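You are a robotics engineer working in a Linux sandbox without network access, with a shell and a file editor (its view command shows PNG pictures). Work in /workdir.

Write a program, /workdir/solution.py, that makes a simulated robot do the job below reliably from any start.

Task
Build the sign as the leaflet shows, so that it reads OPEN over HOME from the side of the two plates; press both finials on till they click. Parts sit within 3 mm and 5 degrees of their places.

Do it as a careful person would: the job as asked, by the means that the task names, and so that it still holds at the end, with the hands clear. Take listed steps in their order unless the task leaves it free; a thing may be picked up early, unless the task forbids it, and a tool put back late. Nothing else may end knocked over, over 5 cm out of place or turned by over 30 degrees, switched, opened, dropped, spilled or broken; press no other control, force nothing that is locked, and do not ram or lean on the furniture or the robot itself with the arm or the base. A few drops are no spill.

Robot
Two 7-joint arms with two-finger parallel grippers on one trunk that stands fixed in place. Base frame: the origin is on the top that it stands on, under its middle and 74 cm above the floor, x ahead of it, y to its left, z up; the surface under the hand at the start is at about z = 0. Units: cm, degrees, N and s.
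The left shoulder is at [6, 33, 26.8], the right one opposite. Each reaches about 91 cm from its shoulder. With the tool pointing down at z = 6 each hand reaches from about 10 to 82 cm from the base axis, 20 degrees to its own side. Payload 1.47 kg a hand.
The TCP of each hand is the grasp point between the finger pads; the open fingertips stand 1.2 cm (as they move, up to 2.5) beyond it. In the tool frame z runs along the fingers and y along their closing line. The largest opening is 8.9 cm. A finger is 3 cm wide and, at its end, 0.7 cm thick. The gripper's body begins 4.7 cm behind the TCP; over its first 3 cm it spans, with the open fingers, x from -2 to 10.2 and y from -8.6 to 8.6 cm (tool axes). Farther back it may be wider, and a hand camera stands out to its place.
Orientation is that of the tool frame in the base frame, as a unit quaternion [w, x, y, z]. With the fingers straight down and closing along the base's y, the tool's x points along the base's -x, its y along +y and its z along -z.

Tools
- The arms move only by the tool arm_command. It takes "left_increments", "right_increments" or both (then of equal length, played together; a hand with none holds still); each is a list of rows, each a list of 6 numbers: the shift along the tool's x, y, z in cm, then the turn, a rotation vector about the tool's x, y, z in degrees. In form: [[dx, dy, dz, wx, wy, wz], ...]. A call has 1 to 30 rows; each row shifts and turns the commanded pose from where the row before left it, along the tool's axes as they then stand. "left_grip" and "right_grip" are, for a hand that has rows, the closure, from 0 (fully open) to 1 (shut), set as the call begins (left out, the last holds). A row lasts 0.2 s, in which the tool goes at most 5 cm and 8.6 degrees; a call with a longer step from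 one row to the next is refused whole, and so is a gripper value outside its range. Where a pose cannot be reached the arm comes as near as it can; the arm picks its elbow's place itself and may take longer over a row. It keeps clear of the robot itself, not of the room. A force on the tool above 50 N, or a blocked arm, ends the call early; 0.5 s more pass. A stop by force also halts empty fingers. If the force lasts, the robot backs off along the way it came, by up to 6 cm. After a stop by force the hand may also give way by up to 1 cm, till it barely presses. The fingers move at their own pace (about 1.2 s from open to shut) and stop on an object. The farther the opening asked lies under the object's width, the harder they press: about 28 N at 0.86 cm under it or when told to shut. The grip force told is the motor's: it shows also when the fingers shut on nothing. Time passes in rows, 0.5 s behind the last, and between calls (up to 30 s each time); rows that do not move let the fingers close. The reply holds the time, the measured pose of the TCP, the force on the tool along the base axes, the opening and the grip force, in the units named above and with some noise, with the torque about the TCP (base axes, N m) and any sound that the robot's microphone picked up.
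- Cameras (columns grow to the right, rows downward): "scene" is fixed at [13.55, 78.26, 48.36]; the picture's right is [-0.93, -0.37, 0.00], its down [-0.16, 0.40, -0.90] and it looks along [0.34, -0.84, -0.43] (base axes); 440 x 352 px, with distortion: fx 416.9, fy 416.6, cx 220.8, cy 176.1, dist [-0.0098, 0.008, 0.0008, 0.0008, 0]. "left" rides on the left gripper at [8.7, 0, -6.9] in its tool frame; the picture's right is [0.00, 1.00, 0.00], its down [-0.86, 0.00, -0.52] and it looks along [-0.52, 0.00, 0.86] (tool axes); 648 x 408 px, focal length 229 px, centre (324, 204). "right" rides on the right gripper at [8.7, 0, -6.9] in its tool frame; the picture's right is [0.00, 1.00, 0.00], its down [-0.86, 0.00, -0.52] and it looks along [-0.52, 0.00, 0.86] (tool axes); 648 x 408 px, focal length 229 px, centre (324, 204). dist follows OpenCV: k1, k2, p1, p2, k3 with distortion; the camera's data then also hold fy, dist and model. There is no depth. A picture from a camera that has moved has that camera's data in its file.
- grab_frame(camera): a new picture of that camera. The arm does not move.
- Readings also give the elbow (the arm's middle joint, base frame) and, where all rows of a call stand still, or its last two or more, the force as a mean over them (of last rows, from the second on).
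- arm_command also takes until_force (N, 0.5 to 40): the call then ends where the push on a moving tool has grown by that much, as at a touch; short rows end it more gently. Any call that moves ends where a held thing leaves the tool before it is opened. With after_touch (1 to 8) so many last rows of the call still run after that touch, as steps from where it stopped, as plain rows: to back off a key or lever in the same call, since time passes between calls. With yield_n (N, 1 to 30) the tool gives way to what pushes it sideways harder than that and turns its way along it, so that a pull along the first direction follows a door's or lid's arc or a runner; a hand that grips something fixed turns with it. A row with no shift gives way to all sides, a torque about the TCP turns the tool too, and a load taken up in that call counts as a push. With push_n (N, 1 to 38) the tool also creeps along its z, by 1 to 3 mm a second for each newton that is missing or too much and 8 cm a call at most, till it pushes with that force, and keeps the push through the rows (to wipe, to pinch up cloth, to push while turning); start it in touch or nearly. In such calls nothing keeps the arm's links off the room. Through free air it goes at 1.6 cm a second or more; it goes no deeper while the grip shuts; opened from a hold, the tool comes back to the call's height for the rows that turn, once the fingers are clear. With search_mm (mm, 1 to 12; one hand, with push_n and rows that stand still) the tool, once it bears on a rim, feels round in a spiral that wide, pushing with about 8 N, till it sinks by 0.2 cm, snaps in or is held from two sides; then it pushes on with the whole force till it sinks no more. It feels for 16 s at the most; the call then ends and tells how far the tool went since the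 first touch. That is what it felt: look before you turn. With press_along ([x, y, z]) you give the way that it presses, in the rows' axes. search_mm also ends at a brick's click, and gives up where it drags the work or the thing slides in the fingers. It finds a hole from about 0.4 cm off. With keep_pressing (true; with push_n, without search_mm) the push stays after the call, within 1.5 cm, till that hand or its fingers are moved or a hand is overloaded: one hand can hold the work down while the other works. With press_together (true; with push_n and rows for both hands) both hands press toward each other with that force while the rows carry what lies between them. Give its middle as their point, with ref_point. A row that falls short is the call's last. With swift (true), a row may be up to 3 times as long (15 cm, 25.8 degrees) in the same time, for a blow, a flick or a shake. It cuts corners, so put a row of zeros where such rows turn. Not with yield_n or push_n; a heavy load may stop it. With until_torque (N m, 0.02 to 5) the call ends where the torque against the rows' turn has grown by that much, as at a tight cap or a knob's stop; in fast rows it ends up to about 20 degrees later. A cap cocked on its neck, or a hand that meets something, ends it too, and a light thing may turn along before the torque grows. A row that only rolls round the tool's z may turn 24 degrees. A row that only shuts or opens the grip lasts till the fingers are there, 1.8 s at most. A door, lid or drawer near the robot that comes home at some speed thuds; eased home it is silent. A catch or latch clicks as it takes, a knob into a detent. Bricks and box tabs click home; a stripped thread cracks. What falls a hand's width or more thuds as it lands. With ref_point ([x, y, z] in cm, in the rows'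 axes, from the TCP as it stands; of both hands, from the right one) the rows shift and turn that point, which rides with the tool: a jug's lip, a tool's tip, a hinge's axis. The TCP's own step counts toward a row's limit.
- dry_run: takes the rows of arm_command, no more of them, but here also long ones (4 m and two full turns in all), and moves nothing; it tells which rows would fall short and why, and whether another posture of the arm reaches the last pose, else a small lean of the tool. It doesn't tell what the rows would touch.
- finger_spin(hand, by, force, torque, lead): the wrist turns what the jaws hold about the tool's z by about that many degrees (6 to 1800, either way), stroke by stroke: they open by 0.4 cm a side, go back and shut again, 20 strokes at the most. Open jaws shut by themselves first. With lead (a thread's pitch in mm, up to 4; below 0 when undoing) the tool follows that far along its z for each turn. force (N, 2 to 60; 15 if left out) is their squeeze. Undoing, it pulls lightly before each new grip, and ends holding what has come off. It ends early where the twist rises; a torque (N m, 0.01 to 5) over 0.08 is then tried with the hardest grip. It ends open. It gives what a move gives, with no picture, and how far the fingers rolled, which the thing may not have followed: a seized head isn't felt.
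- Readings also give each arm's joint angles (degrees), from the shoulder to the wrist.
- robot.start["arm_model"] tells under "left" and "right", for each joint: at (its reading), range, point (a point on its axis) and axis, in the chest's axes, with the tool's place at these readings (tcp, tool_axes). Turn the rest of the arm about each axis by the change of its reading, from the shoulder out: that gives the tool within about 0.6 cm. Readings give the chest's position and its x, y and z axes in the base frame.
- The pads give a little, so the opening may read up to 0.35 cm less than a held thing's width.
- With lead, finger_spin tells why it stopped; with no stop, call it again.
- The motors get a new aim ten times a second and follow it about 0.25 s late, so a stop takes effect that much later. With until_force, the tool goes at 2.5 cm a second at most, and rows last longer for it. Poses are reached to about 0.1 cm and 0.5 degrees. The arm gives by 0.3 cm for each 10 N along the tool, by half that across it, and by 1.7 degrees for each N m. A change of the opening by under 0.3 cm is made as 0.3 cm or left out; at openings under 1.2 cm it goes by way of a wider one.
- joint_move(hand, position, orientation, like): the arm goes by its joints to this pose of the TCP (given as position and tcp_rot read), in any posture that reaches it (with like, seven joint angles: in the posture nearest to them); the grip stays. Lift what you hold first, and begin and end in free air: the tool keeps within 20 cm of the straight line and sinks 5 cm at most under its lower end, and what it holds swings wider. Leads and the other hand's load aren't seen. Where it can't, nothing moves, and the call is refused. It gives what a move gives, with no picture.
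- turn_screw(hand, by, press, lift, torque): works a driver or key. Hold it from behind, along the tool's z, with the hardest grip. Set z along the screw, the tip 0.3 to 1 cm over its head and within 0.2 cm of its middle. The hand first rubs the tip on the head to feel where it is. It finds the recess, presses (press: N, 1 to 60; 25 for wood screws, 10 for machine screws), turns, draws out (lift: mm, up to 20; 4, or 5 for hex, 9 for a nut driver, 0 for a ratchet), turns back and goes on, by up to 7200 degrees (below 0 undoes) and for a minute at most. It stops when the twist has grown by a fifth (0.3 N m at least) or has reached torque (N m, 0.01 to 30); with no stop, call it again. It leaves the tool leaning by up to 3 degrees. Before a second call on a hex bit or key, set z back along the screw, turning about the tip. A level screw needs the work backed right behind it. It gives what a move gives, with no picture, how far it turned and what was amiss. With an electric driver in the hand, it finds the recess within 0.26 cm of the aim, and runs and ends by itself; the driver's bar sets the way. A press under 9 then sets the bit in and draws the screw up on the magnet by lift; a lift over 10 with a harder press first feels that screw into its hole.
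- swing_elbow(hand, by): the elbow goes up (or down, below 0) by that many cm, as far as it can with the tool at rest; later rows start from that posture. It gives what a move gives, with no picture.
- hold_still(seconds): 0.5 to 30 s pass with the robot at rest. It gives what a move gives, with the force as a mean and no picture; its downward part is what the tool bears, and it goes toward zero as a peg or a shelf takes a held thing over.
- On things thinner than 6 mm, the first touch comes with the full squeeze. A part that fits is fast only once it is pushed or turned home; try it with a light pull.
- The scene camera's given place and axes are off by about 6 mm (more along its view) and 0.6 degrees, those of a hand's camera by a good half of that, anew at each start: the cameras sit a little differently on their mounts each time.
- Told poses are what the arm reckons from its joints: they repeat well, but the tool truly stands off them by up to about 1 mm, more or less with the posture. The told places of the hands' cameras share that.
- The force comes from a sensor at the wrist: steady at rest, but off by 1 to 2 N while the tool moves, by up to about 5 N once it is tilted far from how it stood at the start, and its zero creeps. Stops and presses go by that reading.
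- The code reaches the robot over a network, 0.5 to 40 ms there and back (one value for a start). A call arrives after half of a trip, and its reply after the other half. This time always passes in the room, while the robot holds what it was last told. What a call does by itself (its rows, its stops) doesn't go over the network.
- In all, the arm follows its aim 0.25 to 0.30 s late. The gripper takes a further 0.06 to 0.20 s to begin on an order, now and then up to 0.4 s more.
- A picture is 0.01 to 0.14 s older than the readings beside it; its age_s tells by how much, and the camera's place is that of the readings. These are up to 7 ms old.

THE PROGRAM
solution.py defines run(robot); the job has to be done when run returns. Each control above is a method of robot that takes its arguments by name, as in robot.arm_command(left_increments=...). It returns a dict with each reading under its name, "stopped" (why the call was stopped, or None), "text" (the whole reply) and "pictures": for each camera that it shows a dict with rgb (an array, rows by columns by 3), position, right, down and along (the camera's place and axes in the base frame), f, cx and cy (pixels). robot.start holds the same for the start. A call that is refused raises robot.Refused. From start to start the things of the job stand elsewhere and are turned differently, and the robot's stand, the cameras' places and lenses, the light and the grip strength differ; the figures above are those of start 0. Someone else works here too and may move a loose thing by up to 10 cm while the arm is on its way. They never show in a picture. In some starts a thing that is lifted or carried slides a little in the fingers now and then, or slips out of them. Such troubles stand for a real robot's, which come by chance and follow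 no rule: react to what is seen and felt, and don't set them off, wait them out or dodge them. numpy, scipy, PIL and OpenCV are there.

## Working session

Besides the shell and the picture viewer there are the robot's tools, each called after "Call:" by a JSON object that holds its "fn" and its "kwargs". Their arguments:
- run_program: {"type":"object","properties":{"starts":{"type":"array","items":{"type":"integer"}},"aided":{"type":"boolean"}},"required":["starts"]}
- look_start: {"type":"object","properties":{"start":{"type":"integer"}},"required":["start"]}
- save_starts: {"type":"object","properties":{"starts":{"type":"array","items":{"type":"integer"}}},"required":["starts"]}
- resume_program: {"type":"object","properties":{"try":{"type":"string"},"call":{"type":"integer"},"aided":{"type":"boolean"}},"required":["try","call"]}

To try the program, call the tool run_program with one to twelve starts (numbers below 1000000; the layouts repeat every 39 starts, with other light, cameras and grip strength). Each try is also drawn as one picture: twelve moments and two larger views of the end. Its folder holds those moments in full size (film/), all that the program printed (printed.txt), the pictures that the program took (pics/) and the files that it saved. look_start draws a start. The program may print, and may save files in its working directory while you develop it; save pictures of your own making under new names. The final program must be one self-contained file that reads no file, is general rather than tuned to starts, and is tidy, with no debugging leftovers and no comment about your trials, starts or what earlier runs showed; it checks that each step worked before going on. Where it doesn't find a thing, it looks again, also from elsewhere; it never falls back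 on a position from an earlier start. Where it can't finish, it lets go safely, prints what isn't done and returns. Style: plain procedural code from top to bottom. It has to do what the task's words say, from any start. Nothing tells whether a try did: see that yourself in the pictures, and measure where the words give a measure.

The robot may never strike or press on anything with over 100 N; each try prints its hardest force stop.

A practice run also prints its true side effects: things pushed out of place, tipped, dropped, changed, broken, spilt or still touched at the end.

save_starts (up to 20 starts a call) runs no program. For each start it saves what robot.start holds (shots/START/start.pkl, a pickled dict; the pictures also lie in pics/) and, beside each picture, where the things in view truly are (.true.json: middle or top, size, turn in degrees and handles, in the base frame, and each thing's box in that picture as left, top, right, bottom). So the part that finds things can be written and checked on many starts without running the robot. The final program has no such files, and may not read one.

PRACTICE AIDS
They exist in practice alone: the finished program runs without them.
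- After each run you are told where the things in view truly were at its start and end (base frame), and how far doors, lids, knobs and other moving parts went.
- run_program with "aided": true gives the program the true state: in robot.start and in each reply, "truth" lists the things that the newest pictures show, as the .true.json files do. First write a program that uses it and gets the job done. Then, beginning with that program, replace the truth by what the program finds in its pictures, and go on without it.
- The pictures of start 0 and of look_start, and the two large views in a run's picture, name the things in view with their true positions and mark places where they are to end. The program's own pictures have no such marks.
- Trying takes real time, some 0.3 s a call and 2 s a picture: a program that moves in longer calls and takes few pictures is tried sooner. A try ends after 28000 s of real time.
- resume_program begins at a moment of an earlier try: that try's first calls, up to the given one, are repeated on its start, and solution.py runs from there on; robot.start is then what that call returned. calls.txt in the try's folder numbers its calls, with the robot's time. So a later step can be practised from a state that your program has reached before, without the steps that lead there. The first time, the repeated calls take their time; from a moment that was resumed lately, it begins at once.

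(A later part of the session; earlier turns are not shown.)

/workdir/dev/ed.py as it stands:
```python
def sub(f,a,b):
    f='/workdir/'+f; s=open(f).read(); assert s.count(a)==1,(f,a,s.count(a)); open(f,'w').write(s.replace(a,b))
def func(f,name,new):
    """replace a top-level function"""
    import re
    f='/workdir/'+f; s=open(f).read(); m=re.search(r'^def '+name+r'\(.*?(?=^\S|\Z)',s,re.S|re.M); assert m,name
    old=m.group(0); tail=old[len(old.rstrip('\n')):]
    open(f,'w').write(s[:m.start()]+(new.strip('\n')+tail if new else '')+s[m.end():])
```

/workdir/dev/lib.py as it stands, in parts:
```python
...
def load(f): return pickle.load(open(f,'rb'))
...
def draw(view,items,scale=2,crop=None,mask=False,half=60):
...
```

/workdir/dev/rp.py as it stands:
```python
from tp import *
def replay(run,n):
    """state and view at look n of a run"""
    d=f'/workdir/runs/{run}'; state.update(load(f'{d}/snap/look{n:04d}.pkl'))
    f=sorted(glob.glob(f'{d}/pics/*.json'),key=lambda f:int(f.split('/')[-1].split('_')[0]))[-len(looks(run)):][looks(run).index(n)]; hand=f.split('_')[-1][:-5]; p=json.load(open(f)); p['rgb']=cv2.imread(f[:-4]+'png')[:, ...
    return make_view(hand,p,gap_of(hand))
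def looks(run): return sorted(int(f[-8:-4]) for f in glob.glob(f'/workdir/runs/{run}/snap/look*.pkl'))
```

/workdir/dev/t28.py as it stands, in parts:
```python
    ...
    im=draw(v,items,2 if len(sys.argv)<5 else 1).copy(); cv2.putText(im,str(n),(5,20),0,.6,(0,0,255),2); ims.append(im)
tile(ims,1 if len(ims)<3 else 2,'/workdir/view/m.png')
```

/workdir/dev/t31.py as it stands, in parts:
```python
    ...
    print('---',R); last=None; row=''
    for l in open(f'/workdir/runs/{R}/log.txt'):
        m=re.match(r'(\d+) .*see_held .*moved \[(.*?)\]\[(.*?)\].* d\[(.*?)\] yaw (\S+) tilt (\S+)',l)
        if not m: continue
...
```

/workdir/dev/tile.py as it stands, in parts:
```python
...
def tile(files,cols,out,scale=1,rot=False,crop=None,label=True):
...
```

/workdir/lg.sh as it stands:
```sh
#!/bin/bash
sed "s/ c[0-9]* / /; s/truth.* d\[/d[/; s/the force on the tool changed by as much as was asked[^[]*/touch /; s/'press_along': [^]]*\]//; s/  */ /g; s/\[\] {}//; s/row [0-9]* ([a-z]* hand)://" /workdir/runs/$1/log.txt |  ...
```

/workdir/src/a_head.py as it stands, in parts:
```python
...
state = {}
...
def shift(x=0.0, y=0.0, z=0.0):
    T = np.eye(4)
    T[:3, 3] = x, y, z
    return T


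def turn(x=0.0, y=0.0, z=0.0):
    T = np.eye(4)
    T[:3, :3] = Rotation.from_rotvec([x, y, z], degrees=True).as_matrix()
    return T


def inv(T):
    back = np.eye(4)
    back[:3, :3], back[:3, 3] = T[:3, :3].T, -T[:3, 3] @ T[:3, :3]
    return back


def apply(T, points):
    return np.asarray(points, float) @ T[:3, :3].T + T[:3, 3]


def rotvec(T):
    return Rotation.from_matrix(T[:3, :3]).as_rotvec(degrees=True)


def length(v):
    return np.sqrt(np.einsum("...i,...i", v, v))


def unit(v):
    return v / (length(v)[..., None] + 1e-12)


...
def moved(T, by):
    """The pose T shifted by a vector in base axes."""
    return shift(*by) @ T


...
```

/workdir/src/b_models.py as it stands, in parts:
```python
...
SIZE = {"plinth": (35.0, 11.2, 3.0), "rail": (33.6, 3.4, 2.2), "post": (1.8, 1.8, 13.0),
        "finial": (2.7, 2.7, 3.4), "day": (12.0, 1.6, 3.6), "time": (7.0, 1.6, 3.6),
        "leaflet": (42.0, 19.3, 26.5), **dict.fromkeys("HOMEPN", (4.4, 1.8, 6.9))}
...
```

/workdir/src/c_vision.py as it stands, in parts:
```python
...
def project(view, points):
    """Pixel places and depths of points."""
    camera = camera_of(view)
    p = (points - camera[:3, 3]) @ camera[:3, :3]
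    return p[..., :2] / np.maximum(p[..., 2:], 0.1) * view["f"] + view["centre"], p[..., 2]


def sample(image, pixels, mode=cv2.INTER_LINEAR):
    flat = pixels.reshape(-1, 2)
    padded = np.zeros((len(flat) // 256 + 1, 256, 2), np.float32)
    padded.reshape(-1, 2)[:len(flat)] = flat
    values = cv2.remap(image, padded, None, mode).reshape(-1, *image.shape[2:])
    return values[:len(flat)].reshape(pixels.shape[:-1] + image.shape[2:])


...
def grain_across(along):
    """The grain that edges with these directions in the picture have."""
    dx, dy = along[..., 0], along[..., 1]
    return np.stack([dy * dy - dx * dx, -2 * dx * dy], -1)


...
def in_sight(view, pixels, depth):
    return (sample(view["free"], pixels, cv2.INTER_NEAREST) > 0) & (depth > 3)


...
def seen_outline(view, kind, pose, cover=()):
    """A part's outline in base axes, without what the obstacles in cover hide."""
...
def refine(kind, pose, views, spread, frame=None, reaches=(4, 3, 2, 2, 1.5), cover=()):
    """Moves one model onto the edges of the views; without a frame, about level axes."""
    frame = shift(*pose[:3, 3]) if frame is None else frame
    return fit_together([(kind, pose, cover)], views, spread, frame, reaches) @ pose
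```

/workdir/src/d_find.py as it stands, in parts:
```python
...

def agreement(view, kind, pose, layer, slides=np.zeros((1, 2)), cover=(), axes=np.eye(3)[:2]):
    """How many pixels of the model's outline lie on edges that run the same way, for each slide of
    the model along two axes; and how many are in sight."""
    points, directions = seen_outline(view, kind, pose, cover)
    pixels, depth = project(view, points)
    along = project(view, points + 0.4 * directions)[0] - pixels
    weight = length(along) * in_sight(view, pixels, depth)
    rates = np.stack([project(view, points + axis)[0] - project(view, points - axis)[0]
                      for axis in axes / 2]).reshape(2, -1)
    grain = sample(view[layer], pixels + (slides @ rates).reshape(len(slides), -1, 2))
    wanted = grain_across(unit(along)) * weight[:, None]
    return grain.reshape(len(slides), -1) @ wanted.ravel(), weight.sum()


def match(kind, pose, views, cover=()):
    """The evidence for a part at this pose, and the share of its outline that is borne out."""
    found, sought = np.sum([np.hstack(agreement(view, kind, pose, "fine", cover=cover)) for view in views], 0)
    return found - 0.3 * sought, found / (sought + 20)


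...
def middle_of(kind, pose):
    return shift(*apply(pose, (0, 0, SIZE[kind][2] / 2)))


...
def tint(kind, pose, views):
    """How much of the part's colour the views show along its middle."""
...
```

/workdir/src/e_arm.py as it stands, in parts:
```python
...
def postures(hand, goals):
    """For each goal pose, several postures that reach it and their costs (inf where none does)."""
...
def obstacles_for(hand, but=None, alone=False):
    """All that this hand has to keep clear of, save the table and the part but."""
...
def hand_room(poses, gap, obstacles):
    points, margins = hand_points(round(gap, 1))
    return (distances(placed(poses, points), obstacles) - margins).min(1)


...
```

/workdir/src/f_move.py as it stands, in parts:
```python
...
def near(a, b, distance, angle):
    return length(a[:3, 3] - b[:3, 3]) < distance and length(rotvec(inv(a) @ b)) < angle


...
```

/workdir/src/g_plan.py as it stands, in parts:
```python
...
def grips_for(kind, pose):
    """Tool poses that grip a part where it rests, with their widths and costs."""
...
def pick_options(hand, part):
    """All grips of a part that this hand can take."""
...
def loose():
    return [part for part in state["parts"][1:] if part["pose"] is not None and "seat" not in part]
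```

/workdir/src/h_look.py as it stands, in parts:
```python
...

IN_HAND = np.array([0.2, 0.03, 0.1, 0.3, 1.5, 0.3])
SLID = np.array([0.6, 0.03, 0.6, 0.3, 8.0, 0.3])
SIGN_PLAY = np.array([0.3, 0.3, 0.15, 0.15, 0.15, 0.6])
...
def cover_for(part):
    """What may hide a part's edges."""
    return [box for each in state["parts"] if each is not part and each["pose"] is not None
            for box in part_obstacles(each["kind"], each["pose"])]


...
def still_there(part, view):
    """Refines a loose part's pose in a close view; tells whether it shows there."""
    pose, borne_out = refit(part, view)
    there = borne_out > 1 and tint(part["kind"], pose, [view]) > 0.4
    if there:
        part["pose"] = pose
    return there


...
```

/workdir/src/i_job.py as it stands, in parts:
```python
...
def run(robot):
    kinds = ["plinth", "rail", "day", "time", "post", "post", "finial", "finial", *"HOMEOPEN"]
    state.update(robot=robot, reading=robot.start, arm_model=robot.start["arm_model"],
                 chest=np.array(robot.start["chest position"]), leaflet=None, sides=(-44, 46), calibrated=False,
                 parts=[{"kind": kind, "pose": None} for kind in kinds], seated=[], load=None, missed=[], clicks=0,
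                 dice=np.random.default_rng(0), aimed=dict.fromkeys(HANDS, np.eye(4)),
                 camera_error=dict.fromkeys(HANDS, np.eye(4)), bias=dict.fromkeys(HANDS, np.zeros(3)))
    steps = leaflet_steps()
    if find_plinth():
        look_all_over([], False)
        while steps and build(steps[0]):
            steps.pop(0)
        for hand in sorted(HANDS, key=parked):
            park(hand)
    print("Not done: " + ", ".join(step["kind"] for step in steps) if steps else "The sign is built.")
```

```bash
cd /workdir; for r in 41 45 48 49 50 52 53; do echo "-- $r $(grep calibrate runs/019_start$r/log.txt | cut -d' ' -f5-)"; ./lg.sh 019_start$r 400 | grep -E "STEP|plan_carry|above|search_mm" | awk '/STEP/{printf "\n%s ", $6} /plan_carry/{printf "%s ", $5} /search_mm/{printf " S "} /above/{ $1="";$2="";$3=""; printf "%s", $0}' | sed 's/  */ /g' | cut -c1-150 | head -9; echo; done
```

```text
-- 41 [0.34 0.1  0.06][-0.3 -0.1 -0.2] [-0.35  0.02 -0.19][0.2 0.1 0. ]

H left [ 0.01 -0.02 0.01] [ 0.01 -0.02 0.01]
O left right [ 0.04 0.07 -0.02] [ 0.04 0.07 -0.02]
M left [-0. 0.03 0.04] [-0. 0.03 0.04]
E left left [0.02 0. 0.03] [0.02 0. 0.03]
post right left [ 0.02 -0.04 -0.02] [ 0.02 -0.04 -0.02]
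post right right right right right right right right right right 

-- 45 [ 0.29  0.12 -0.17][-0.6 -0.2 -0.1] [0.3  0.41 0.49][ 0.1  0.2 -0.2]

H right [ 0.03 0.03 -0.01] [ 0.03 0.03 -0.01]
O left left [-0.01 0.01 1.49] S [ 0. 0.04 -0.01]
M right [ 0. 0.02 -0. ] [ 0. 0.02 -0. ]
E left right [ 0. -0.07 -0.01] [ 0. -0.07 -0.01]
post right right right right right right right right right right right right right right right right right right right right 

-- 48 [ 0.01 -0.34  0.18][-0.1  0.  -0.3] [ 0.28  0.47 -0.16][ 0.5 -0.2  0.3]

H left [ 0.01 -0.03 0.02] [ 0.01 -0.03 0.02]
O left left [0.07 0.02 0.03] [0.07 0.02 0.03]
M left [-0.02 -0.04 0.09] [-0.02 -0.04 0.09]
E left left [ 0.04 0.01 -0.01] [ 0.04 0.01 -0.01]
post right right [0.04 0.04 0.05] [0.04 0.04 0.05]
post right [0.01 0.01 0.08] [0.01 0.01 0.08]
rail right [0.1 0.03 0. ] [0.1 0.03 0. ]
finial right none [ 0.07 -0. 0.21] [ 0.07 -0. 0.21]

-- 49 [ 0.34  0.07 -0.52][-0.4 -0.2 -0.2] [ 0.26 -0.46 -0.28][-0.1 -0.4  0. ]

H left [0.05 0.02 1.51] S [0. 0.06 0.01]
O left left [0.03 0.02 1.02] S [ 0.12 -0.14 -0.43]
M left [-0.01 0.06 1.5 ] S [-0.05 -0.08 0.06]
E left left [-0.02 0.09 0.63] S [-0. 0.24 0.57] [-0.04 0.16 0.63] S [-0.17 0.21 0.63] [-0. -0.01 0.79] S [ 0.17 -0.44 0.41]left left [ 0.03 -0.04 1.52
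post right right right right right right right right right right right right right right right right right right right right 

-- 50 [ 0.29 -0.06 -0.02][ 0.4 -0.2  0.2] [-0.04 -0.03  0.47][ 0.3  0.4 -0.1]

H left [-0.01 -0. 1.61] S [-0.01 0.21 0.02]
O left left [ 0.04 -0.02 -0. ] [ 0.04 -0.02 -0. ]
M left [ 0.04 -0.04 0.04] [ 0.04 -0.04 0.04]
E left left [0.03 0.03 1.43] S [-0.04 -0.01 0.04]
post right right right right right right right right right right right right right right right right right right right right 

-- 52 [-0.34  0.04 -0.4 ][-0.2  0.5  0.1] [-0.13 -0.12  0.68][-0.3  0.5 -0.2]

H left [0.02 0.01 1.5 ] S [-0.03 0.06 0.01]
O left left [0.04 0.03 1.46] S [-0.05 0.05 -0.02]
M left [ 0.01 -0.03 0.06] [ 0.01 -0.03 0.06]
E left left [-0.01 -0.09 0.02] [-0.01 -0.09 0.02]
post none none right right none [ 0.01 -0.06 0.01] [ 0.01 -0.06 0.01]
post none right right [0.01 0.05 0.06] [0.01 0.05 0.06]
rail left left left left left left left left left left 

-- 53 [-0.24 -0.12  0.02][ 0.2 -0.7  0.5] [-0.16 -0.35 -0.81][ 0.1  0.3 -0.2]

H left [0.03 0.04 1.48] S [-0.03 0.11 0.02]
O left left [-0.05 0.08 1.4 ] S [ 0.11 0.09 -0.03]
M left [-0. 0.04 1.46] S [-0.04 0.09 0.03]
E left right [ 0. -0.03 -0.05] [ 0. -0.03 -0.05]
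post right right right right right right right right right right right right right right right right right right right right 
```

```bash
cd /workdir/dev; export OMP_NUM_THREADS=1 OPENBLAS_NUM_THREADS=1; cat > t32.py <<'E'
from rp import *
ims=[]
for R,ns in (('019_start45',(38,42)),('019_start49',(112,116)),('019_start49',(87,90)),('019_start49',(64,69))):
    for n in ns:
        v=replay(R,n); im=cv2.resize(np.ascontiguousarray(v['rgb'][70:340,284:364,::-1]),None,fx=2.5,fy=3,interpolation=cv2.INTER_CUBIC)
        cv2.putText(im,f'{R[-2:]} {n}',(5,20),0,.6,(0,0,255),2); ims.append(im)
cv2.imwrite('/workdir/view/m.png',np.hstack(ims))
E
python3 t32.py
```

```text
(no output)
```

View /workdir/view/m.png

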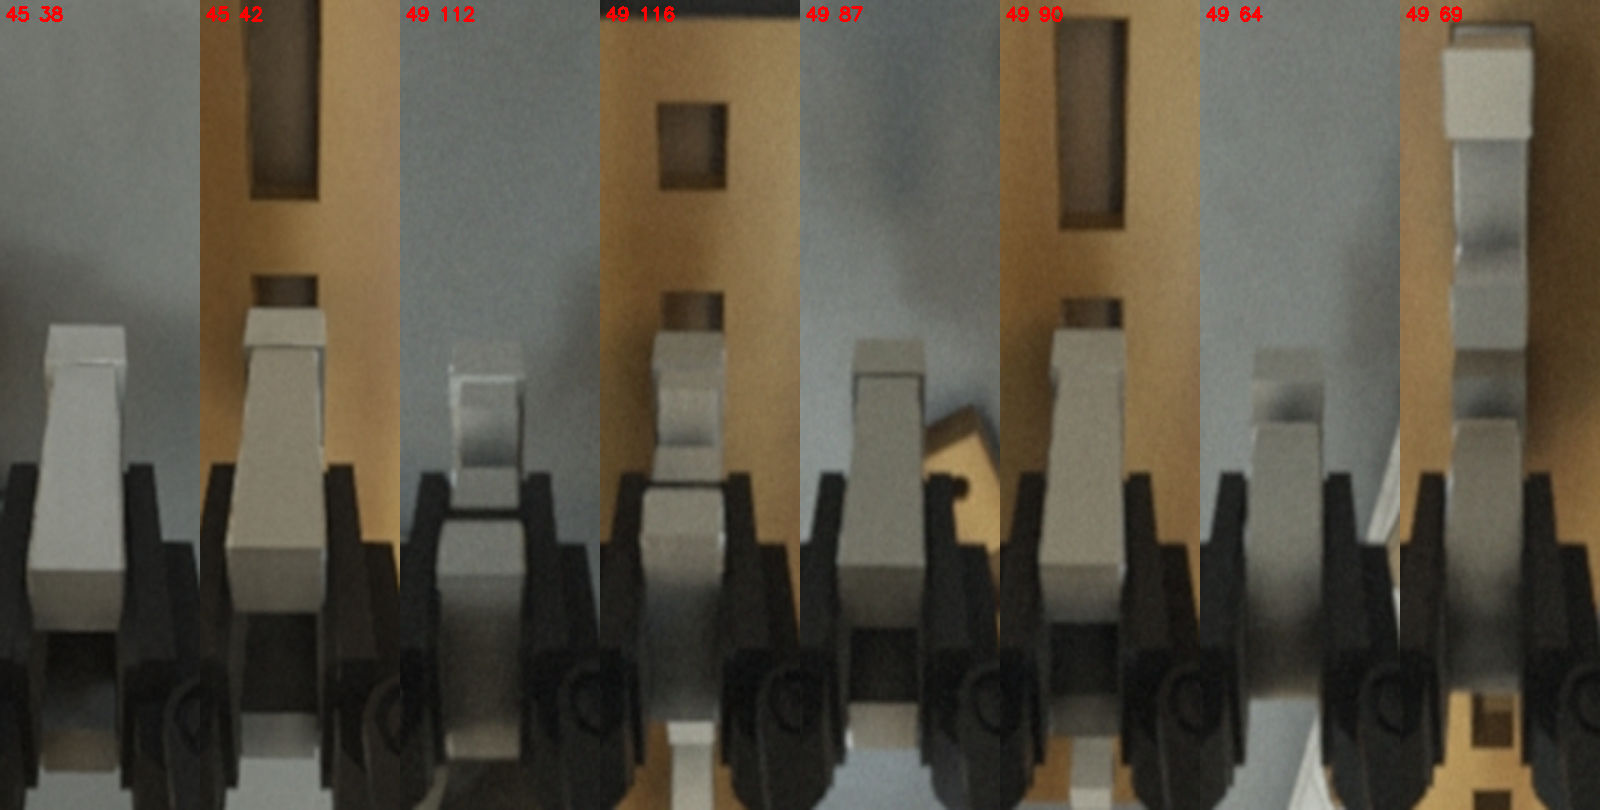

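```bash
cd /workdir/dev; export OMP_NUM_THREADS=1 OPENBLAS_NUM_THREADS=1; cat > t33.py <<'E'
from rp import *
import re
def cross_ev(view,kind,pose,layer,slides,cover):
    axes=view['tool'][:3,[0,2]].T
    points, directions = seen_outline(view, kind, pose, cover)
    pixels, depth = project(view, points)
    along = project(view, points + 0.4 * directions)[0] - pixels
    weight = abs(along[:,0])**2/(length(along)+1e-9) * in_sight(view, pixels, depth)
    p=project(view,points+(slides@axes)[:,None])[0]
    grain = sample(view[layer], p)
    wanted = grain_across(unit(along)) * weight[:, None]
    return grain.reshape(len(slides), -1) @ wanted.ravel(), weight.sum()
slides=np.mgrid[-1.2:1.21:.05,-1.2:1.21:.05].reshape(2,-1).T; zero=length(slides)<.11
for R in sys.argv[1:]:
    last=None; row='--- '+R
    for l in open(f'/workdir/runs/{R}/log.txt'):
        m=re.match(r'(\d+) .*see_held .*moved \[(.*?)\]\[(.*?)\].* d\[(.*?)\] yaw (\S+) tilt (\S+)',l)
        if not m: continue
        n=int(m[1]); v=replay(R,n); ld=state['load']
        mv,rv,d=(np.array(m[i].split(),float) for i in (2,3,4))
        P=turn(*rv)@ld['pose']; P[:3,3]=ld['pose'][:3,3]+mv
        key=ld['origin'].tobytes()
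        if key!=last: print(row); row=f"{ld['kind']}{ld['hand'][0]} {n}:"; P0=P; last=key; k=0
        k+=1
        if k>4: continue
        f,s=cross_ev(v,ld['kind'],v['tool']@P0,'fine',slides,cover_for(None))
        b=f.argmax(); row+=f" | {f[zero].max()/s:.2f} {f[b]/s:.2f}"+(f" ({slides[b][0]:.2f},{slides[b][1]:.2f})" if not zero[b] else '')
    print(row,int(s))
E
python3 t33.py 019_start41 019_start45 019_start48 019_start49 019_start50 019_start52 019_start53 017_start4 018_start4 | cut -c1-150
```

```text
--- 019_start41
Hl 42: | 0.87 0.87 | 0.92 0.92 | 0.91 0.91 | 0.90 0.90
Or 67: | 0.60 0.63 (-0.15,0.25) | 0.90 0.91 (-0.35,0.55) | 0.90 0.91 (-0.35,0.55) | 0.79 0.85 (-0.40,0.60)
Ml 92: | 0.69 0.69 | 0.82 0.82 | 0.80 0.80 (0.05,-0.10) | 0.71 0.71
El 116: | 0.79 0.79 | 0.73 0.73 | 0.74 0.74 | 0.78 0.78
postl 140: | 0.62 0.68 (0.10,-0.15) | 0.60 0.60 | 0.59 0.59 | 0.54 0.63 (0.10,-0.30) 187
--- 019_start45
Hr 38: | 0.74 0.77 (-0.15,0.10) | 0.01 0.92 (0.30,0.05) | -0.02 0.80 (0.40,0.00) | 0.06 0.82 (0.40,0.00)
Ol 65: | 0.69 0.69 | 0.75 0.77 (-0.15,0.15) | 0.80 0.82 (0.00,0.15) | 0.68 0.77 (-0.05,0.20)
Mr 92: | 0.78 0.80 (-0.10,0.10) | 0.81 0.82 (-0.05,0.10) | 0.85 0.86 (-0.05,0.10) | 0.84 0.89 (-0.10,0.15)
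El 119: | 0.69 0.71 (-0.05,0.20) | 0.69 0.70 (0.35,0.85) | 0.69 0.69 | 0.77 0.83 (0.25,-0.15) 63
--- 019_start48
Hl 42: | 0.82 0.82 | 0.92 0.92 (-0.10,0.05) | 0.91 0.91 | 0.87 0.87
Ol 63: | 0.79 0.82 (-0.10,0.25) | 0.68 0.71 (-0.15,0.35) | 0.74 0.81 (-0.10,0.25) | 0.70 0.91 (0.05,0.10)
Ml 87: | 0.76 0.76 | 0.83 0.83 | 0.82 0.82 | 0.92 0.92
El 110: | 0.66 0.66 | 0.75 0.75 | 0.64 0.71 (0.65,-0.05) | 0.75 0.96 (-1.15,-0.90)
postr 136: | 0.97 0.97 (-0.05,0.10) | 0.95 0.96 (-0.05,0.10) | 0.93 0.93 | 0.70 0.96 (-0.20,0.15)
postr 162: | 0.90 0.93 (0.65,-0.35) | 0.94 0.96 (-0.10,0.10) | 0.93 0.95 (0.80,-0.45) | 0.73 0.96 (0.40,-0.20)
railr 186: | 0.97 0.97 | 0.96 0.96 | 0.96 0.96 | 0.96 0.96
finialr 209: | 0.71 0.72 (-0.10,0.20) | 0.65 0.65 (0.10,-0.05) | 0.65 0.65 | 0.67 0.67 217
--- 019_start49
Hl 42: | 0.70 0.70 | 0.79 0.79 | 0.79 0.79 | 0.77 0.77
Ol 64: | 0.64 0.69 (-0.10,0.20) | 0.51 0.67 (-0.20,0.50) | 0.47 0.68 (-0.05,0.30) | 0.68 0.84 (0.15,0.00)
Ml 87: | 0.88 0.88 | 0.51 0.69 (0.70,0.55) | 0.46 0.71 (0.50,0.75) | 0.45 0.62 (0.10,0.15)
El 112: | 0.69 0.69 | 0.17 0.65 (-0.25,1.05) | 0.17 0.65 (-0.25,1.05) | 0.11 0.73 (-0.25,1.05)
El 162: | 0.82 0.83 (-0.05,0.10) | 0.71 0.71 | 0.74 0.74 | 0.75 0.75 156
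--- 019_start50
Hl 41: | 0.92 0.92 | 0.94 0.94 | 0.94 0.94 | 0.96 0.96
Ol 63: | 0.92 0.92 | 0.73 0.77 (-0.40,0.75) | 0.83 0.86 (-0.25,0.50) | 0.78 0.92 (0.20,-0.15)
Ml 88: | 0.82 0.82 | 0.74 0.78 (-0.20,0.10) | 0.92 0.92 | 0.95 0.95
El 112: | 0.74 0.74 | 0.68 0.68 | 0.67 0.67 | 0.68 0.68 (-0.05,0.10) 162
--- 019_start52
Hl 43: | 0.71 0.71 | 0.86 0.86 (-0.10,0.05) | 0.82 0.82 | 0.77 0.77
Ol 65: | 0.82 0.87 (-0.35,0.65) | 0.79 0.79 (-0.05,0.20) | 0.85 0.88 (-0.05,0.20) | 0.87 0.87
Ml 88: | 0.87 0.87 | 0.89 0.89 | 0.84 0.84 | 0.90 0.90 (0.10,-0.05)
El 111: | 0.78 0.82 (0.50,-1.00) | 0.82 0.82 | 0.85 0.85 | 0.88 0.89 (0.20,-0.15)
postr 138: | 0.64 0.64 | 0.53 0.53
postr 157: | 0.79 0.79 | 0.80 0.80 | 0.74 0.81 (0.85,-0.35) | 0.72 0.85 (0.65,-0.25)
postr 181: | 0.82 0.82 | 0.73 0.74 (-0.05,0.10)
postr 200: | 0.91 0.95 (-0.15,0.15) | 0.96 0.97 (-0.10,0.10) | 0.98 0.98 (-0.10,0.10) | 0.82 0.98 (0.45,-0.15) 80
--- 019_start53
Hl 42: | 0.80 0.80 | 0.91 0.91 | 0.90 0.90 | 0.87 0.87
Ol 64: | 0.59 0.62 (-0.15,0.25) | 0.65 0.66 (-0.05,0.15) | 0.77 0.83 (1.05,-0.65) | 0.78 0.79 (-0.05,0.15)
Ml 87: | 0.79 0.79 | 0.88 0.88 | 0.87 0.87 | 0.82 0.82
El 110: | 0.84 0.87 (-0.10,0.05) | 0.70 0.81 (0.60,-1.15) | 0.73 0.77 (1.15,-1.00) | 0.90 0.90 (0.10,-0.10) 36
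--- 017_start4 36
--- 018_start4
dayr 401: | 0.93 0.93 | 0.89 0.89 (-0.05,0.10) | 0.88 0.90 (-0.05,0.10) | 0.79 0.82 (-0.05,0.10)
timer 428: | 0.75 0.77 (-0.05,0.20) | 0.65 0.76 (-0.10,0.20) | 0.72 0.76 (-0.10,0.20) | 0.65 0.70 (-0.35,0.75) 95
```

```bash
cd /workdir/dev; export OMP_NUM_THREADS=1 OPENBLAS_NUM_THREADS=1; cat > t32.py <<'E'
from rp import *
ims=[]
for R,n,n0,sl in (('019_start49',112,116,(0,0,0)),('019_start49',116,116,(-.03,0,.62)),('019_start49',116,116,(-.25,0,1.05)),('019_start49',87,90,(0,0,0)),('019_start49',64,67,(0,0,0)),('019_start45',38,42,(0,0,0)),('019_start53',110,113,(0,0,0)),('019_start48',136,139,(0,0,0))):
    n0=min(k for k in looks(R) if k>=n0-1 and (k>n or n==n0)); state.update(load(f'/workdir/runs/{R}/snap/look{n0:04d}.pkl')); P=state['load']['pose']; kind=state['load']['kind']
    v=replay(R,n); im=draw(v,[(kind,v['tool']@shift(*sl)@P)],4)[110*4:340*4,299*4:349*4].copy()
    cv2.putText(im,f'{R[-2:]} {n}',(5,20),0,.6,(0,0,255),2); ims.append(im)
cv2.imwrite('/workdir/view/m.png',np.hstack(ims))
E
python3 t32.py
```

```text
(no output)
```

View /workdir/view/m.png

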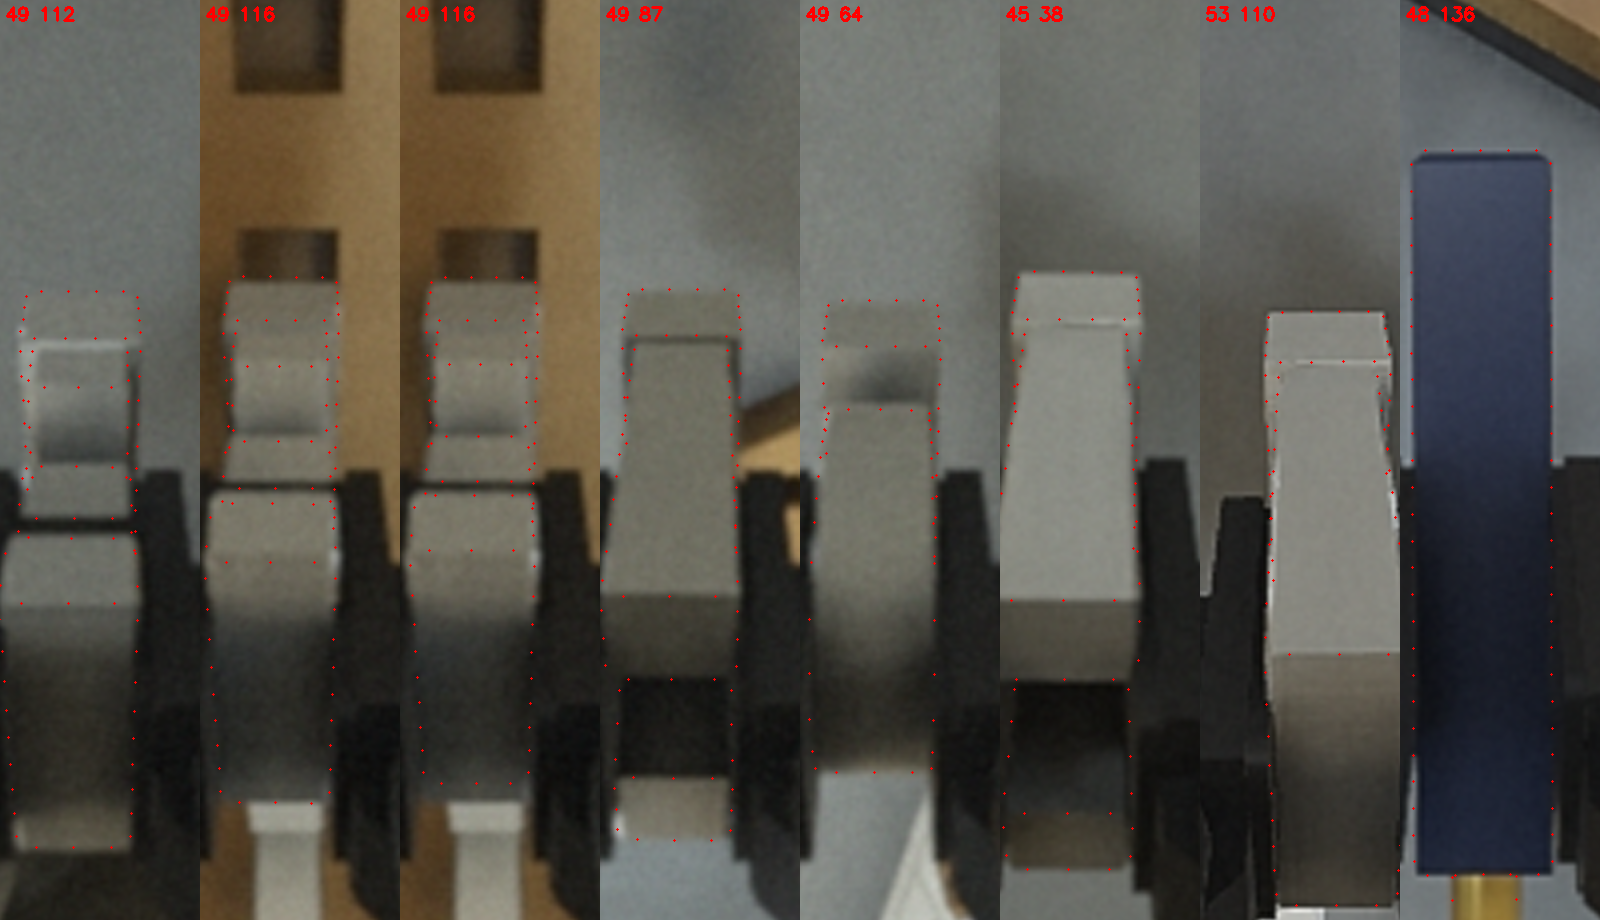

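```bash
cd /workdir/dev; export OMP_NUM_THREADS=1 OPENBLAS_NUM_THREADS=1; cat > e1.py <<'E'
from ed import *
sub('src/d_find.py','''def agreement(view, kind, pose, layer, slides=np.zeros((1, 2)), cover=(), axes=np.eye(3)[:2]):
    """How many pixels of the model's outline lie on edges that run the same way, for each slide of
    the model along two axes; and how many are in sight."""''','''def agreement(view, kind, pose, layer, slides=np.zeros((1, 2)), cover=(), axes=np.eye(3)[:2], crosswise=False):
    """How many pixels of the model's outline lie on edges that run the same way, for each slide of
    the model along the axes; and how many are in sight. crosswise counts only level edges."""''')
sub('src/d_find.py','''    weight = length(along) * in_sight(view, pixels, depth)
''','''    weight = length(along) * in_sight(view, pixels, depth) * (unit(along)[:, 0] ** 2 if crosswise else 1)
''')
sub('src/d_find.py',"for axis in axes / 2]).reshape(2, -1)","for axis in axes / 2]).reshape(len(axes), -1)")
func('src/h_look.py','see_held','''
def crosswise_share(view, kind, pose):
    """How well a view bears out those edges of a held part that show a slide between the pads."""
    found, sought = agreement(view, kind, pose, "fine", crosswise=True)
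    return found[0] / (sought + 5)


def see_held(view, closely=True):
    """Notes where the held part is in the hand. It may have slid or swung between the pads."""
    load = state["load"]
    kind, expected, pads = load["kind"], view["tool"] @ load["pose"], view["tool"] @ shift(z=1.5)
    pose = refine(kind, expected, [view], IN_HAND, pads, (3, 2, 2, 1.5)) if closely else expected
    share = crosswise_share(view, kind, pose)
    if share < (0.55 if closely else 0.35):
        slides, rivals = np.mgrid[-1.5:1.51:0.15, -1.5:1.51:0.15].reshape(2, -1).T, [(share + 0.1, pose)]
        for notch in (0, -1, 1, -2, 2, -4, 4, -6, 6):
            swung = pads @ turn(y=notch * 26 / max(SIZE[kind])) @ inv(pads) @ expected
            found, _ = agreement(view, kind, swung, "coarse", slides, axes=pads[:3, [0, 2]].T, crosswise=True)
            slide = slides[np.argmax(found * (1 - 0.2 * length(slides)))]
            rival = refine(kind, moved(swung, pads[:3, [0, 2]] @ slide), [view], SLID, pads, (5, 4, 3, 2, 2, 1.5))
            rivals.append((crosswise_share(view, kind, rival) - 0.1 * abs(notch) ** 0.7 - 0.1 * length(slide), rival))
        pose = max(rivals, key=lambda rival: rival[0])[1]
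    load["slid"] |= not near(pose, expected, 0.25, 2.5)
    load["pose"] = inv(view["tool"]) @ pose
''')
sub('src/h_look.py','SLID = np.array([0.6, 0.03, 0.6, 0.3, 8.0, 0.3])','SLID = np.array([0.4, 0.03, 0.4, 0.3, 1.0, 0.3])')
sub('src/h_look.py','IN_HAND = np.array([0.2, 0.03, 0.1, 0.3, 1.5, 0.3])','IN_HAND = np.array([0.15, 0.03, 0.1, 0.3, 0.7, 0.3])')
sub('src/h_look.py','''there = borne_out > 1 and tint(part["kind"], pose, [view]) > 0.4''','''there = borne_out > 1.3 or borne_out > 1 and tint(part["kind"], pose, [view]) > 0.4''')
E
python3 e1.py; cat > t34.py <<'E'
from rp import *
import re
for R in sys.argv[1:]:
    last=None; row='--- '+R
    for l in open(f'/workdir/runs/{R}/log.txt'):
        m=re.match(r'(\d+) .*see_held .*moved \[(.*?)\]\[(.*?)\].* d\[(.*?)\] yaw (\S+) tilt (\S+)',l)
        if not m: continue
        n=int(m[1]); v=replay(R,n); ld=state['load']
        mv,rv,d=(np.array(m[i].split(),float) for i in (2,3,4))
        P=turn(*rv)@ld['pose']; P[:3,3]=ld['pose'][:3,3]+mv
        ct=apply(inv(v['tool']),middle_of(ld['kind'],v['tool']@P)[:3,3]+d)
        key=ld['origin'].tobytes()
        if key!=last: print(row); row=f"{ld['kind']}{ld['hand'][0]} {n}:"; P0=cur=ld['pose']; last=key; k=0; c0=ct
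        k+=1
        if k>4: continue
        ld['pose']=cur; ld['slid']=False; see_held(v,k<3); cur=ld['pose']
        e=middle_of(ld['kind'],cur)[:3,3]-middle_of(ld['kind'],P0)[:3,3]
        row+=f" |{crosswise_share(v,ld['kind'],v['tool']@cur):.2f}"+(f" {e[0]:.2f} {e[2]:.2f} {rotvec(cur@inv(P0))[1]:.1f}" if k<3 or ld['slid'] else '')+('!' if ld['slid'] else '')+(f" T{(ct-c0)[0]:.2f},{(ct-c0)[2]:.2f}" if k==2 else '')
    print(row)
E
python3 t34.py 019_start41 019_start45 019_start48 019_start49 019_start50 019_start52 019_start53 018_start4 | cut -c1-150
```

```text
--- 019_start41
Hl 42: |0.84 0.03 -0.02 -0.3 |0.89 0.05 -0.05 -0.5 T-0.01,-0.04 |0.88 |0.86
Or 67: |0.56 0.02 -0.02 -0.1 |0.84 -0.04 0.00 -0.3 T-0.31,0.05 |0.84 |0.72
Ml 92: |0.62 -0.01 -0.05 -0.4 |0.78 0.01 -0.07 -0.6 T-0.03,0.01 |0.75 |0.67
El 116: |0.75 0.04 -0.03 -0.5 |0.69 0.04 -0.04 -0.7 T0.03,0.05 |0.70 |0.75
postl 140: |0.60 -0.02 0.03 -0.2 |0.60 -0.02 -0.01 0.2 T0.04,0.05 |0.59 |0.56
--- 019_start45
Hr 38: |0.71 -0.07 0.01 -0.4 |0.92 0.30 0.01 -0.5! T0.51,-0.09 |0.77 |0.70
Ol 65: |0.66 -0.04 0.06 -0.2 |0.65 -0.05 0.08 -0.3 T-0.05,0.05 |0.50 |0.36
Mr 92: |0.72 0.00 0.04 -0.3 |0.77 0.01 0.03 -0.5 T0.12,0.06 |0.81 |0.78
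El 119: |0.51 0.05 0.02 -0.1 |0.62 0.05 0.02 -0.3 T0.14,-0.02 |0.69 |0.46
--- 019_start48
Hl 42: |0.80 -0.06 -0.00 -0.4 |0.88 -0.07 -0.00 -0.5 T0.23,-0.06 |0.88 |0.85
Ol 63: |0.72 0.02 0.02 -0.0 |0.61 0.03 0.01 -0.1 T0.04,-0.02 |0.46 |0.46 -0.26 0.27 -0.1!
Ml 87: |0.67 -0.03 0.01 -0.0 |0.78 -0.00 -0.01 -0.2 T0.12,0.09 |0.77 |0.79
El 110: |0.63 -0.03 0.01 -0.2 |0.69 -0.02 -0.01 -0.3 T0.11,-0.03 |0.41 |0.57
postr 136: |0.89 -0.05 0.00 -0.0 |0.85 -0.07 0.01 -0.1 T-0.23,0.12 |0.78 |0.61
postr 162: |0.79 -0.06 0.01 0.1 |0.87 -0.07 0.01 0.2 T-0.29,0.09 |0.86 |0.67
railr 186: |0.95 0.01 0.02 -0.2 |0.95 0.01 0.01 -0.2 T-0.05,-0.05 |0.95 |0.95
finialr 209: |0.68 0.09 -0.01 -0.0 |0.64 0.10 -0.03 -0.0 T-0.20,-0.07 |0.65 |0.66
--- 019_start49
Hl 42: |0.58 -0.04 0.05 -0.3 |0.73 -0.04 0.04 -0.5 T-0.03,-0.01 |0.73 |0.70
Ol 64: |0.67 -0.06 -0.08 -3.7! |0.59 -0.00 -0.07 -3.7 T-0.00,0.08 |0.63 |0.36
Ml 87: |0.83 -0.01 -0.00 -0.3 |0.67 0.11 0.07 -0.1 T-0.04,0.24 |0.52 |0.62
El 112: |0.67 0.04 -0.03 -0.3 |0.65 0.04 0.61 -1.5! T-0.18,0.60 |0.65 |0.72
El 162: |0.79 0.02 0.03 -0.3 |0.68 -0.01 0.01 -0.8 T0.07,0.07 |0.71 |0.72
--- 019_start50
Hl 41: |0.87 -0.09 0.07 -0.1 |0.90 -0.09 0.09 0.0 T-0.09,-0.02 |0.90 |0.92
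Ol 63: |0.80 -0.05 0.02 -0.2 |0.70 -0.01 0.07 -0.3 T0.08,0.00 |0.56 |0.53
Ml 88: |0.78 -0.05 -0.01 -0.3 |0.70 -0.06 -0.01 -0.4 T0.09,0.04 |0.88 |0.89
El 112: |0.72 0.03 -0.01 -0.5 |0.64 0.03 -0.01 -0.9 T-0.08,-0.07 |0.62 |0.63
--- 019_start52
Hl 43: |0.68 -0.07 0.00 -0.3 |0.83 -0.07 0.01 -0.3 T0.00,0.00 |0.80 |0.72
Ol 65: |0.75 -0.05 0.02 -0.2 |0.61 -0.06 0.03 -0.2 T0.13,-0.01 |0.57 |0.53
Ml 88: |0.83 -0.03 -0.01 -0.3 |0.84 -0.02 -0.02 -0.5 T-0.08,-0.02 |0.82 |0.76
El 111: |0.68 -0.01 -0.02 -0.1 |0.74 0.01 -0.03 -0.1 T-0.16,-0.02 |0.78 |0.55
postr 138: |0.55 -0.03 0.06 -0.1 |0.42 -0.04 0.07 -0.1 T0.04,-0.02
postr 157: |0.67 0.01 -0.01 -0.2 |0.77 0.00 0.02 -0.6 T-0.19,-0.01 |0.72 |0.62
postr 181: |0.80 -0.03 0.04 0.2 |0.61 -0.09 0.04 0.0 T-0.03,0.00
postr 200: |0.83 -0.08 0.06 -0.0 |0.90 -0.09 0.08 -0.0 T-0.09,0.10 |0.92 |0.78
--- 019_start53
Hl 42: |0.74 0.03 -0.03 -0.0 |0.86 0.05 -0.04 -0.1 T0.06,0.01 |0.84 |0.82
Ol 64: |0.53 -0.02 -0.04 -0.1 |0.59 -0.04 -0.05 -0.1 T0.06,-0.04 |0.69 |0.52
Ml 87: |0.77 -0.06 -0.07 -0.2 |0.86 -0.04 -0.08 -0.3 T-0.07,0.03 |0.86 |0.78
El 110: |0.74 0.01 -0.04 -0.2 |0.67 0.02 -0.06 -0.3 T-0.07,0.01 |0.49 |0.64
--- 018_start4
dayr 401: |0.88 -0.03 0.04 -0.3 |0.86 -0.03 0.03 -0.1 T0.05,0.01 |0.86 |0.73
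timer 428: |0.58 -0.05 0.03 0.2 |0.63 -0.04 0.04 0.1 T0.04,-0.01 |0.63 |0.62
```

```bash
cd /workdir; ./lg.sh 019_start48 230 | sed -n '/STEP 8/,$p' | grep -v -E "see_sign|see_held|aim" | tail -32; ./lg.sh 019_start48 300 | grep "locate" | head; grep -E "REFUSED" runs/019_*/log.txt | cut -c1-250
```

```text
198 t313 === STEP 8 finial
198 t313 plan_carry finial right cost 6.5 grip [-1.74 -0. 2.85][ -0. 140. 0.] out [0. 0. 8.]
198 t313 plan_carry finial none
202 t321 still_there True finial 0.69 [ 57.35 -33.66 1.15] d[0.07 0.15 0. ] yaw -18.0 tilt 85
204 t322 still_there True finial 0.72 [ 57.34 -33.65 1.15] d[0.06 0.12 0. ] yaw -18.0 tilt 85
206 t325 still_there True finial 0.72 [ 57.36 -33.63 1.15] d[0.05 0.1 0. ] yaw -18.0 tilt 85
209 t328 take finial True
210 t328 REFUSED joint_move it found no way there; nothing moved
212 t332 REFUSED joint_move it found no way there; nothing moved
213 t332 REFUSED joint_move it found no way there; nothing moved
214 t332 REFUSED joint_move it found no way there; nothing moved
214 t332 travel FAILED right [ 24.1 -30.7 -27.6 156.4 71.2 -8.4 -52.1] -> [ 6.53 9.04 -0.11 113.79 23.37 90.51 31.25]
215 t332 REFUSED joint_move it found no way there; nothing moved
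224 t342 arm_command r {'until_force': 5} stop:  touch [41.22, -18.96, 16.08] F [-0.3, -0.5, 1.5] gap 2.68 [] {'stopped in row 10 (right hand)': "the force on the tool changed by as much as was asked; the commanded pose now lies o
224 t344 above [ 0.07 -0. 0.21]
224 t344 above [ 0.07 -0. 0.21]
224 t344 feel_in True
225 t344 arm_command r {'until_force': 22} stop: None [41.31, -18.91, 15.93] F [-0.6, -1.6, 15.4] gap 2.68 ['heard: snap'] {'heard': 'snap'}
228 t349 sits True finial 0.77 [-0. 0. 0.12][-0.1 -0. -0. ] d[0.09 0.06 0.1 ] yaw -35.0 tilt 0
228 t349 confirm finial True
228 t349 === STEP 9 finial
228 t349 plan_carry finial none
228 t349 stopovers 24
228 t349 plan_carry finial none
228 t349 move_over finial False
228 t349 clear_round finial False
230 t359 END
27 t39 locate 12v rail[16.8 5.8 -0. ]0.86/2905
27 t39 locate 12v day[ 24.2 -22.1 -0. ]0.87/1851
27 t39 locate 12v time[ 17.1 -27.7 0. ]0.78/1600
27 t39 locate 12v post[ 34.4 -24.5 0.9]0.76/475 post[ 41.4 -25.4 0.9]0.80/379
27 t39 locate 12v finial[ 57.5 -33.6 1.2]0.62/1209 finial[ 60. -31.6 1.2]0.46/1
27 t39 locate 12v H[37.9 19.5 0. ]0.61/61 O[48.9 22.6 -0. ]0.60/63 M[60. 26.2 -0. ]0.66/32 E[31.9 26.8 -0. ]0.63/65 O[40.7 36.6 -0. ]0.50/120 P[45.1 29.8 -0. ]0.74/64 E MISSING N[51.2 -1.2 0. ]0.61/183
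32 t73 locate 13v M[59.9 26.1 -0. ]0.62/168 E[38.2 28.2 -0. ]0.68/90
runs/019_start48/log.txt:210 t328 c85 REFUSED joint_move it found no way there; nothing moved
runs/019_start48/log.txt:212 t332 c86 REFUSED joint_move it found no way there; nothing moved
runs/019_start48/log.txt:213 t332 c86 REFUSED joint_move it found no way there; nothing moved
runs/019_start48/log.txt:214 t332 c86 REFUSED joint_move it found no way there; nothing moved
runs/019_start48/log.txt:215 t332 c86 REFUSED joint_move it found no way there; nothing moved
runs/019_start50/log.txt:90 t155 c48 REFUSED joint_move it found no way there; nothing moved
```

View /workdir/runs/019_start48/film.png

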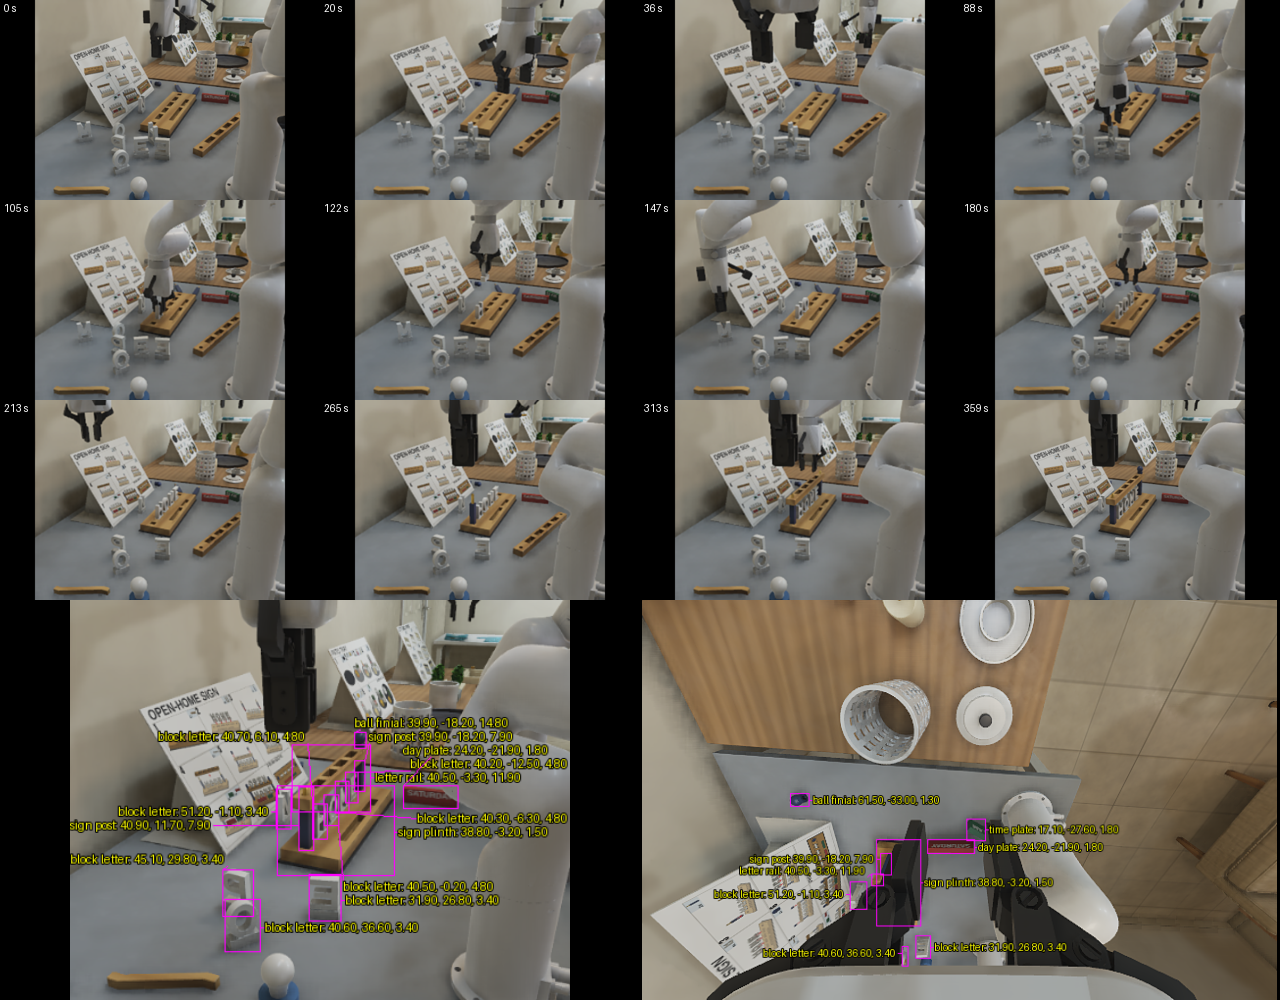

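```bash
cd /workdir/dev; export OMP_NUM_THREADS=1 OPENBLAS_NUM_THREADS=1; cat > t35.py <<'E'
from rp import *
state.update(load('/workdir/runs/019_start48/snap/step09.pkl'))
p=[p for p in loose() if p['kind']=='finial'][0]; print(p['pose'],state['leaflet'][:3,3],state['sides'],state['missed'])
poses,w,c=grips_for('finial',p['pose'])
obs=obstacles_for('right',p,alone=True)
print(hand_room(poses,4.1,obs).round(1)); print(postures('right',poses)[1].min(1).round(1))
print([(o['cost'].round(1),rotvec(o['grip']).round()) for o in pick_options('right',p)])
ims=[]
for n in looks('019_start48')[:12]:
    v=replay('019_start48',n); state['camera_error']=load('/workdir/runs/019_start48/snap/step09.pkl')['camera_error']
    px,d=project(v,p['pose'][None,:3,3])
    if in_sight(v,px,d)[0]: ims.append(draw(v,[('finial',p['pose'])],4,crop=p['pose'][:3,3],half=35))
tile(ims,4,'/workdir/view/m.png')
E
python3 t35.py; grep -h -A3 "finial" /workdir/runs/019_start48/pics/000_right.json | head -5
```

```text
[[  0.075   0.504   0.861  60.011]
 [ -0.044   0.864  -0.502 -31.633]
 [ -0.996  -0.      0.087   1.151]
 [  0.      0.      0.      1.   ]] [55.495 -5.511  0.   ] (-44, 47.105323502046794) [('right', array([  6.531,   9.044,  -0.115, 113.791,  23.371,  90.51 ,  31.251]))]
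[-0.6 -0.6  0.1  0.1 -1.4 -1.4  0.7  0.7 -2.1 -2.1  0.3  0.3 -2.3 -2.3 -1.3 -1.3 -2.7 -2.7]
[0.  0.  0.4 0.  0.1 0.1 0.6 0.1 0.6 0.6 inf inf 0.6 0.3 inf inf 0.6 0.3]
[]
```

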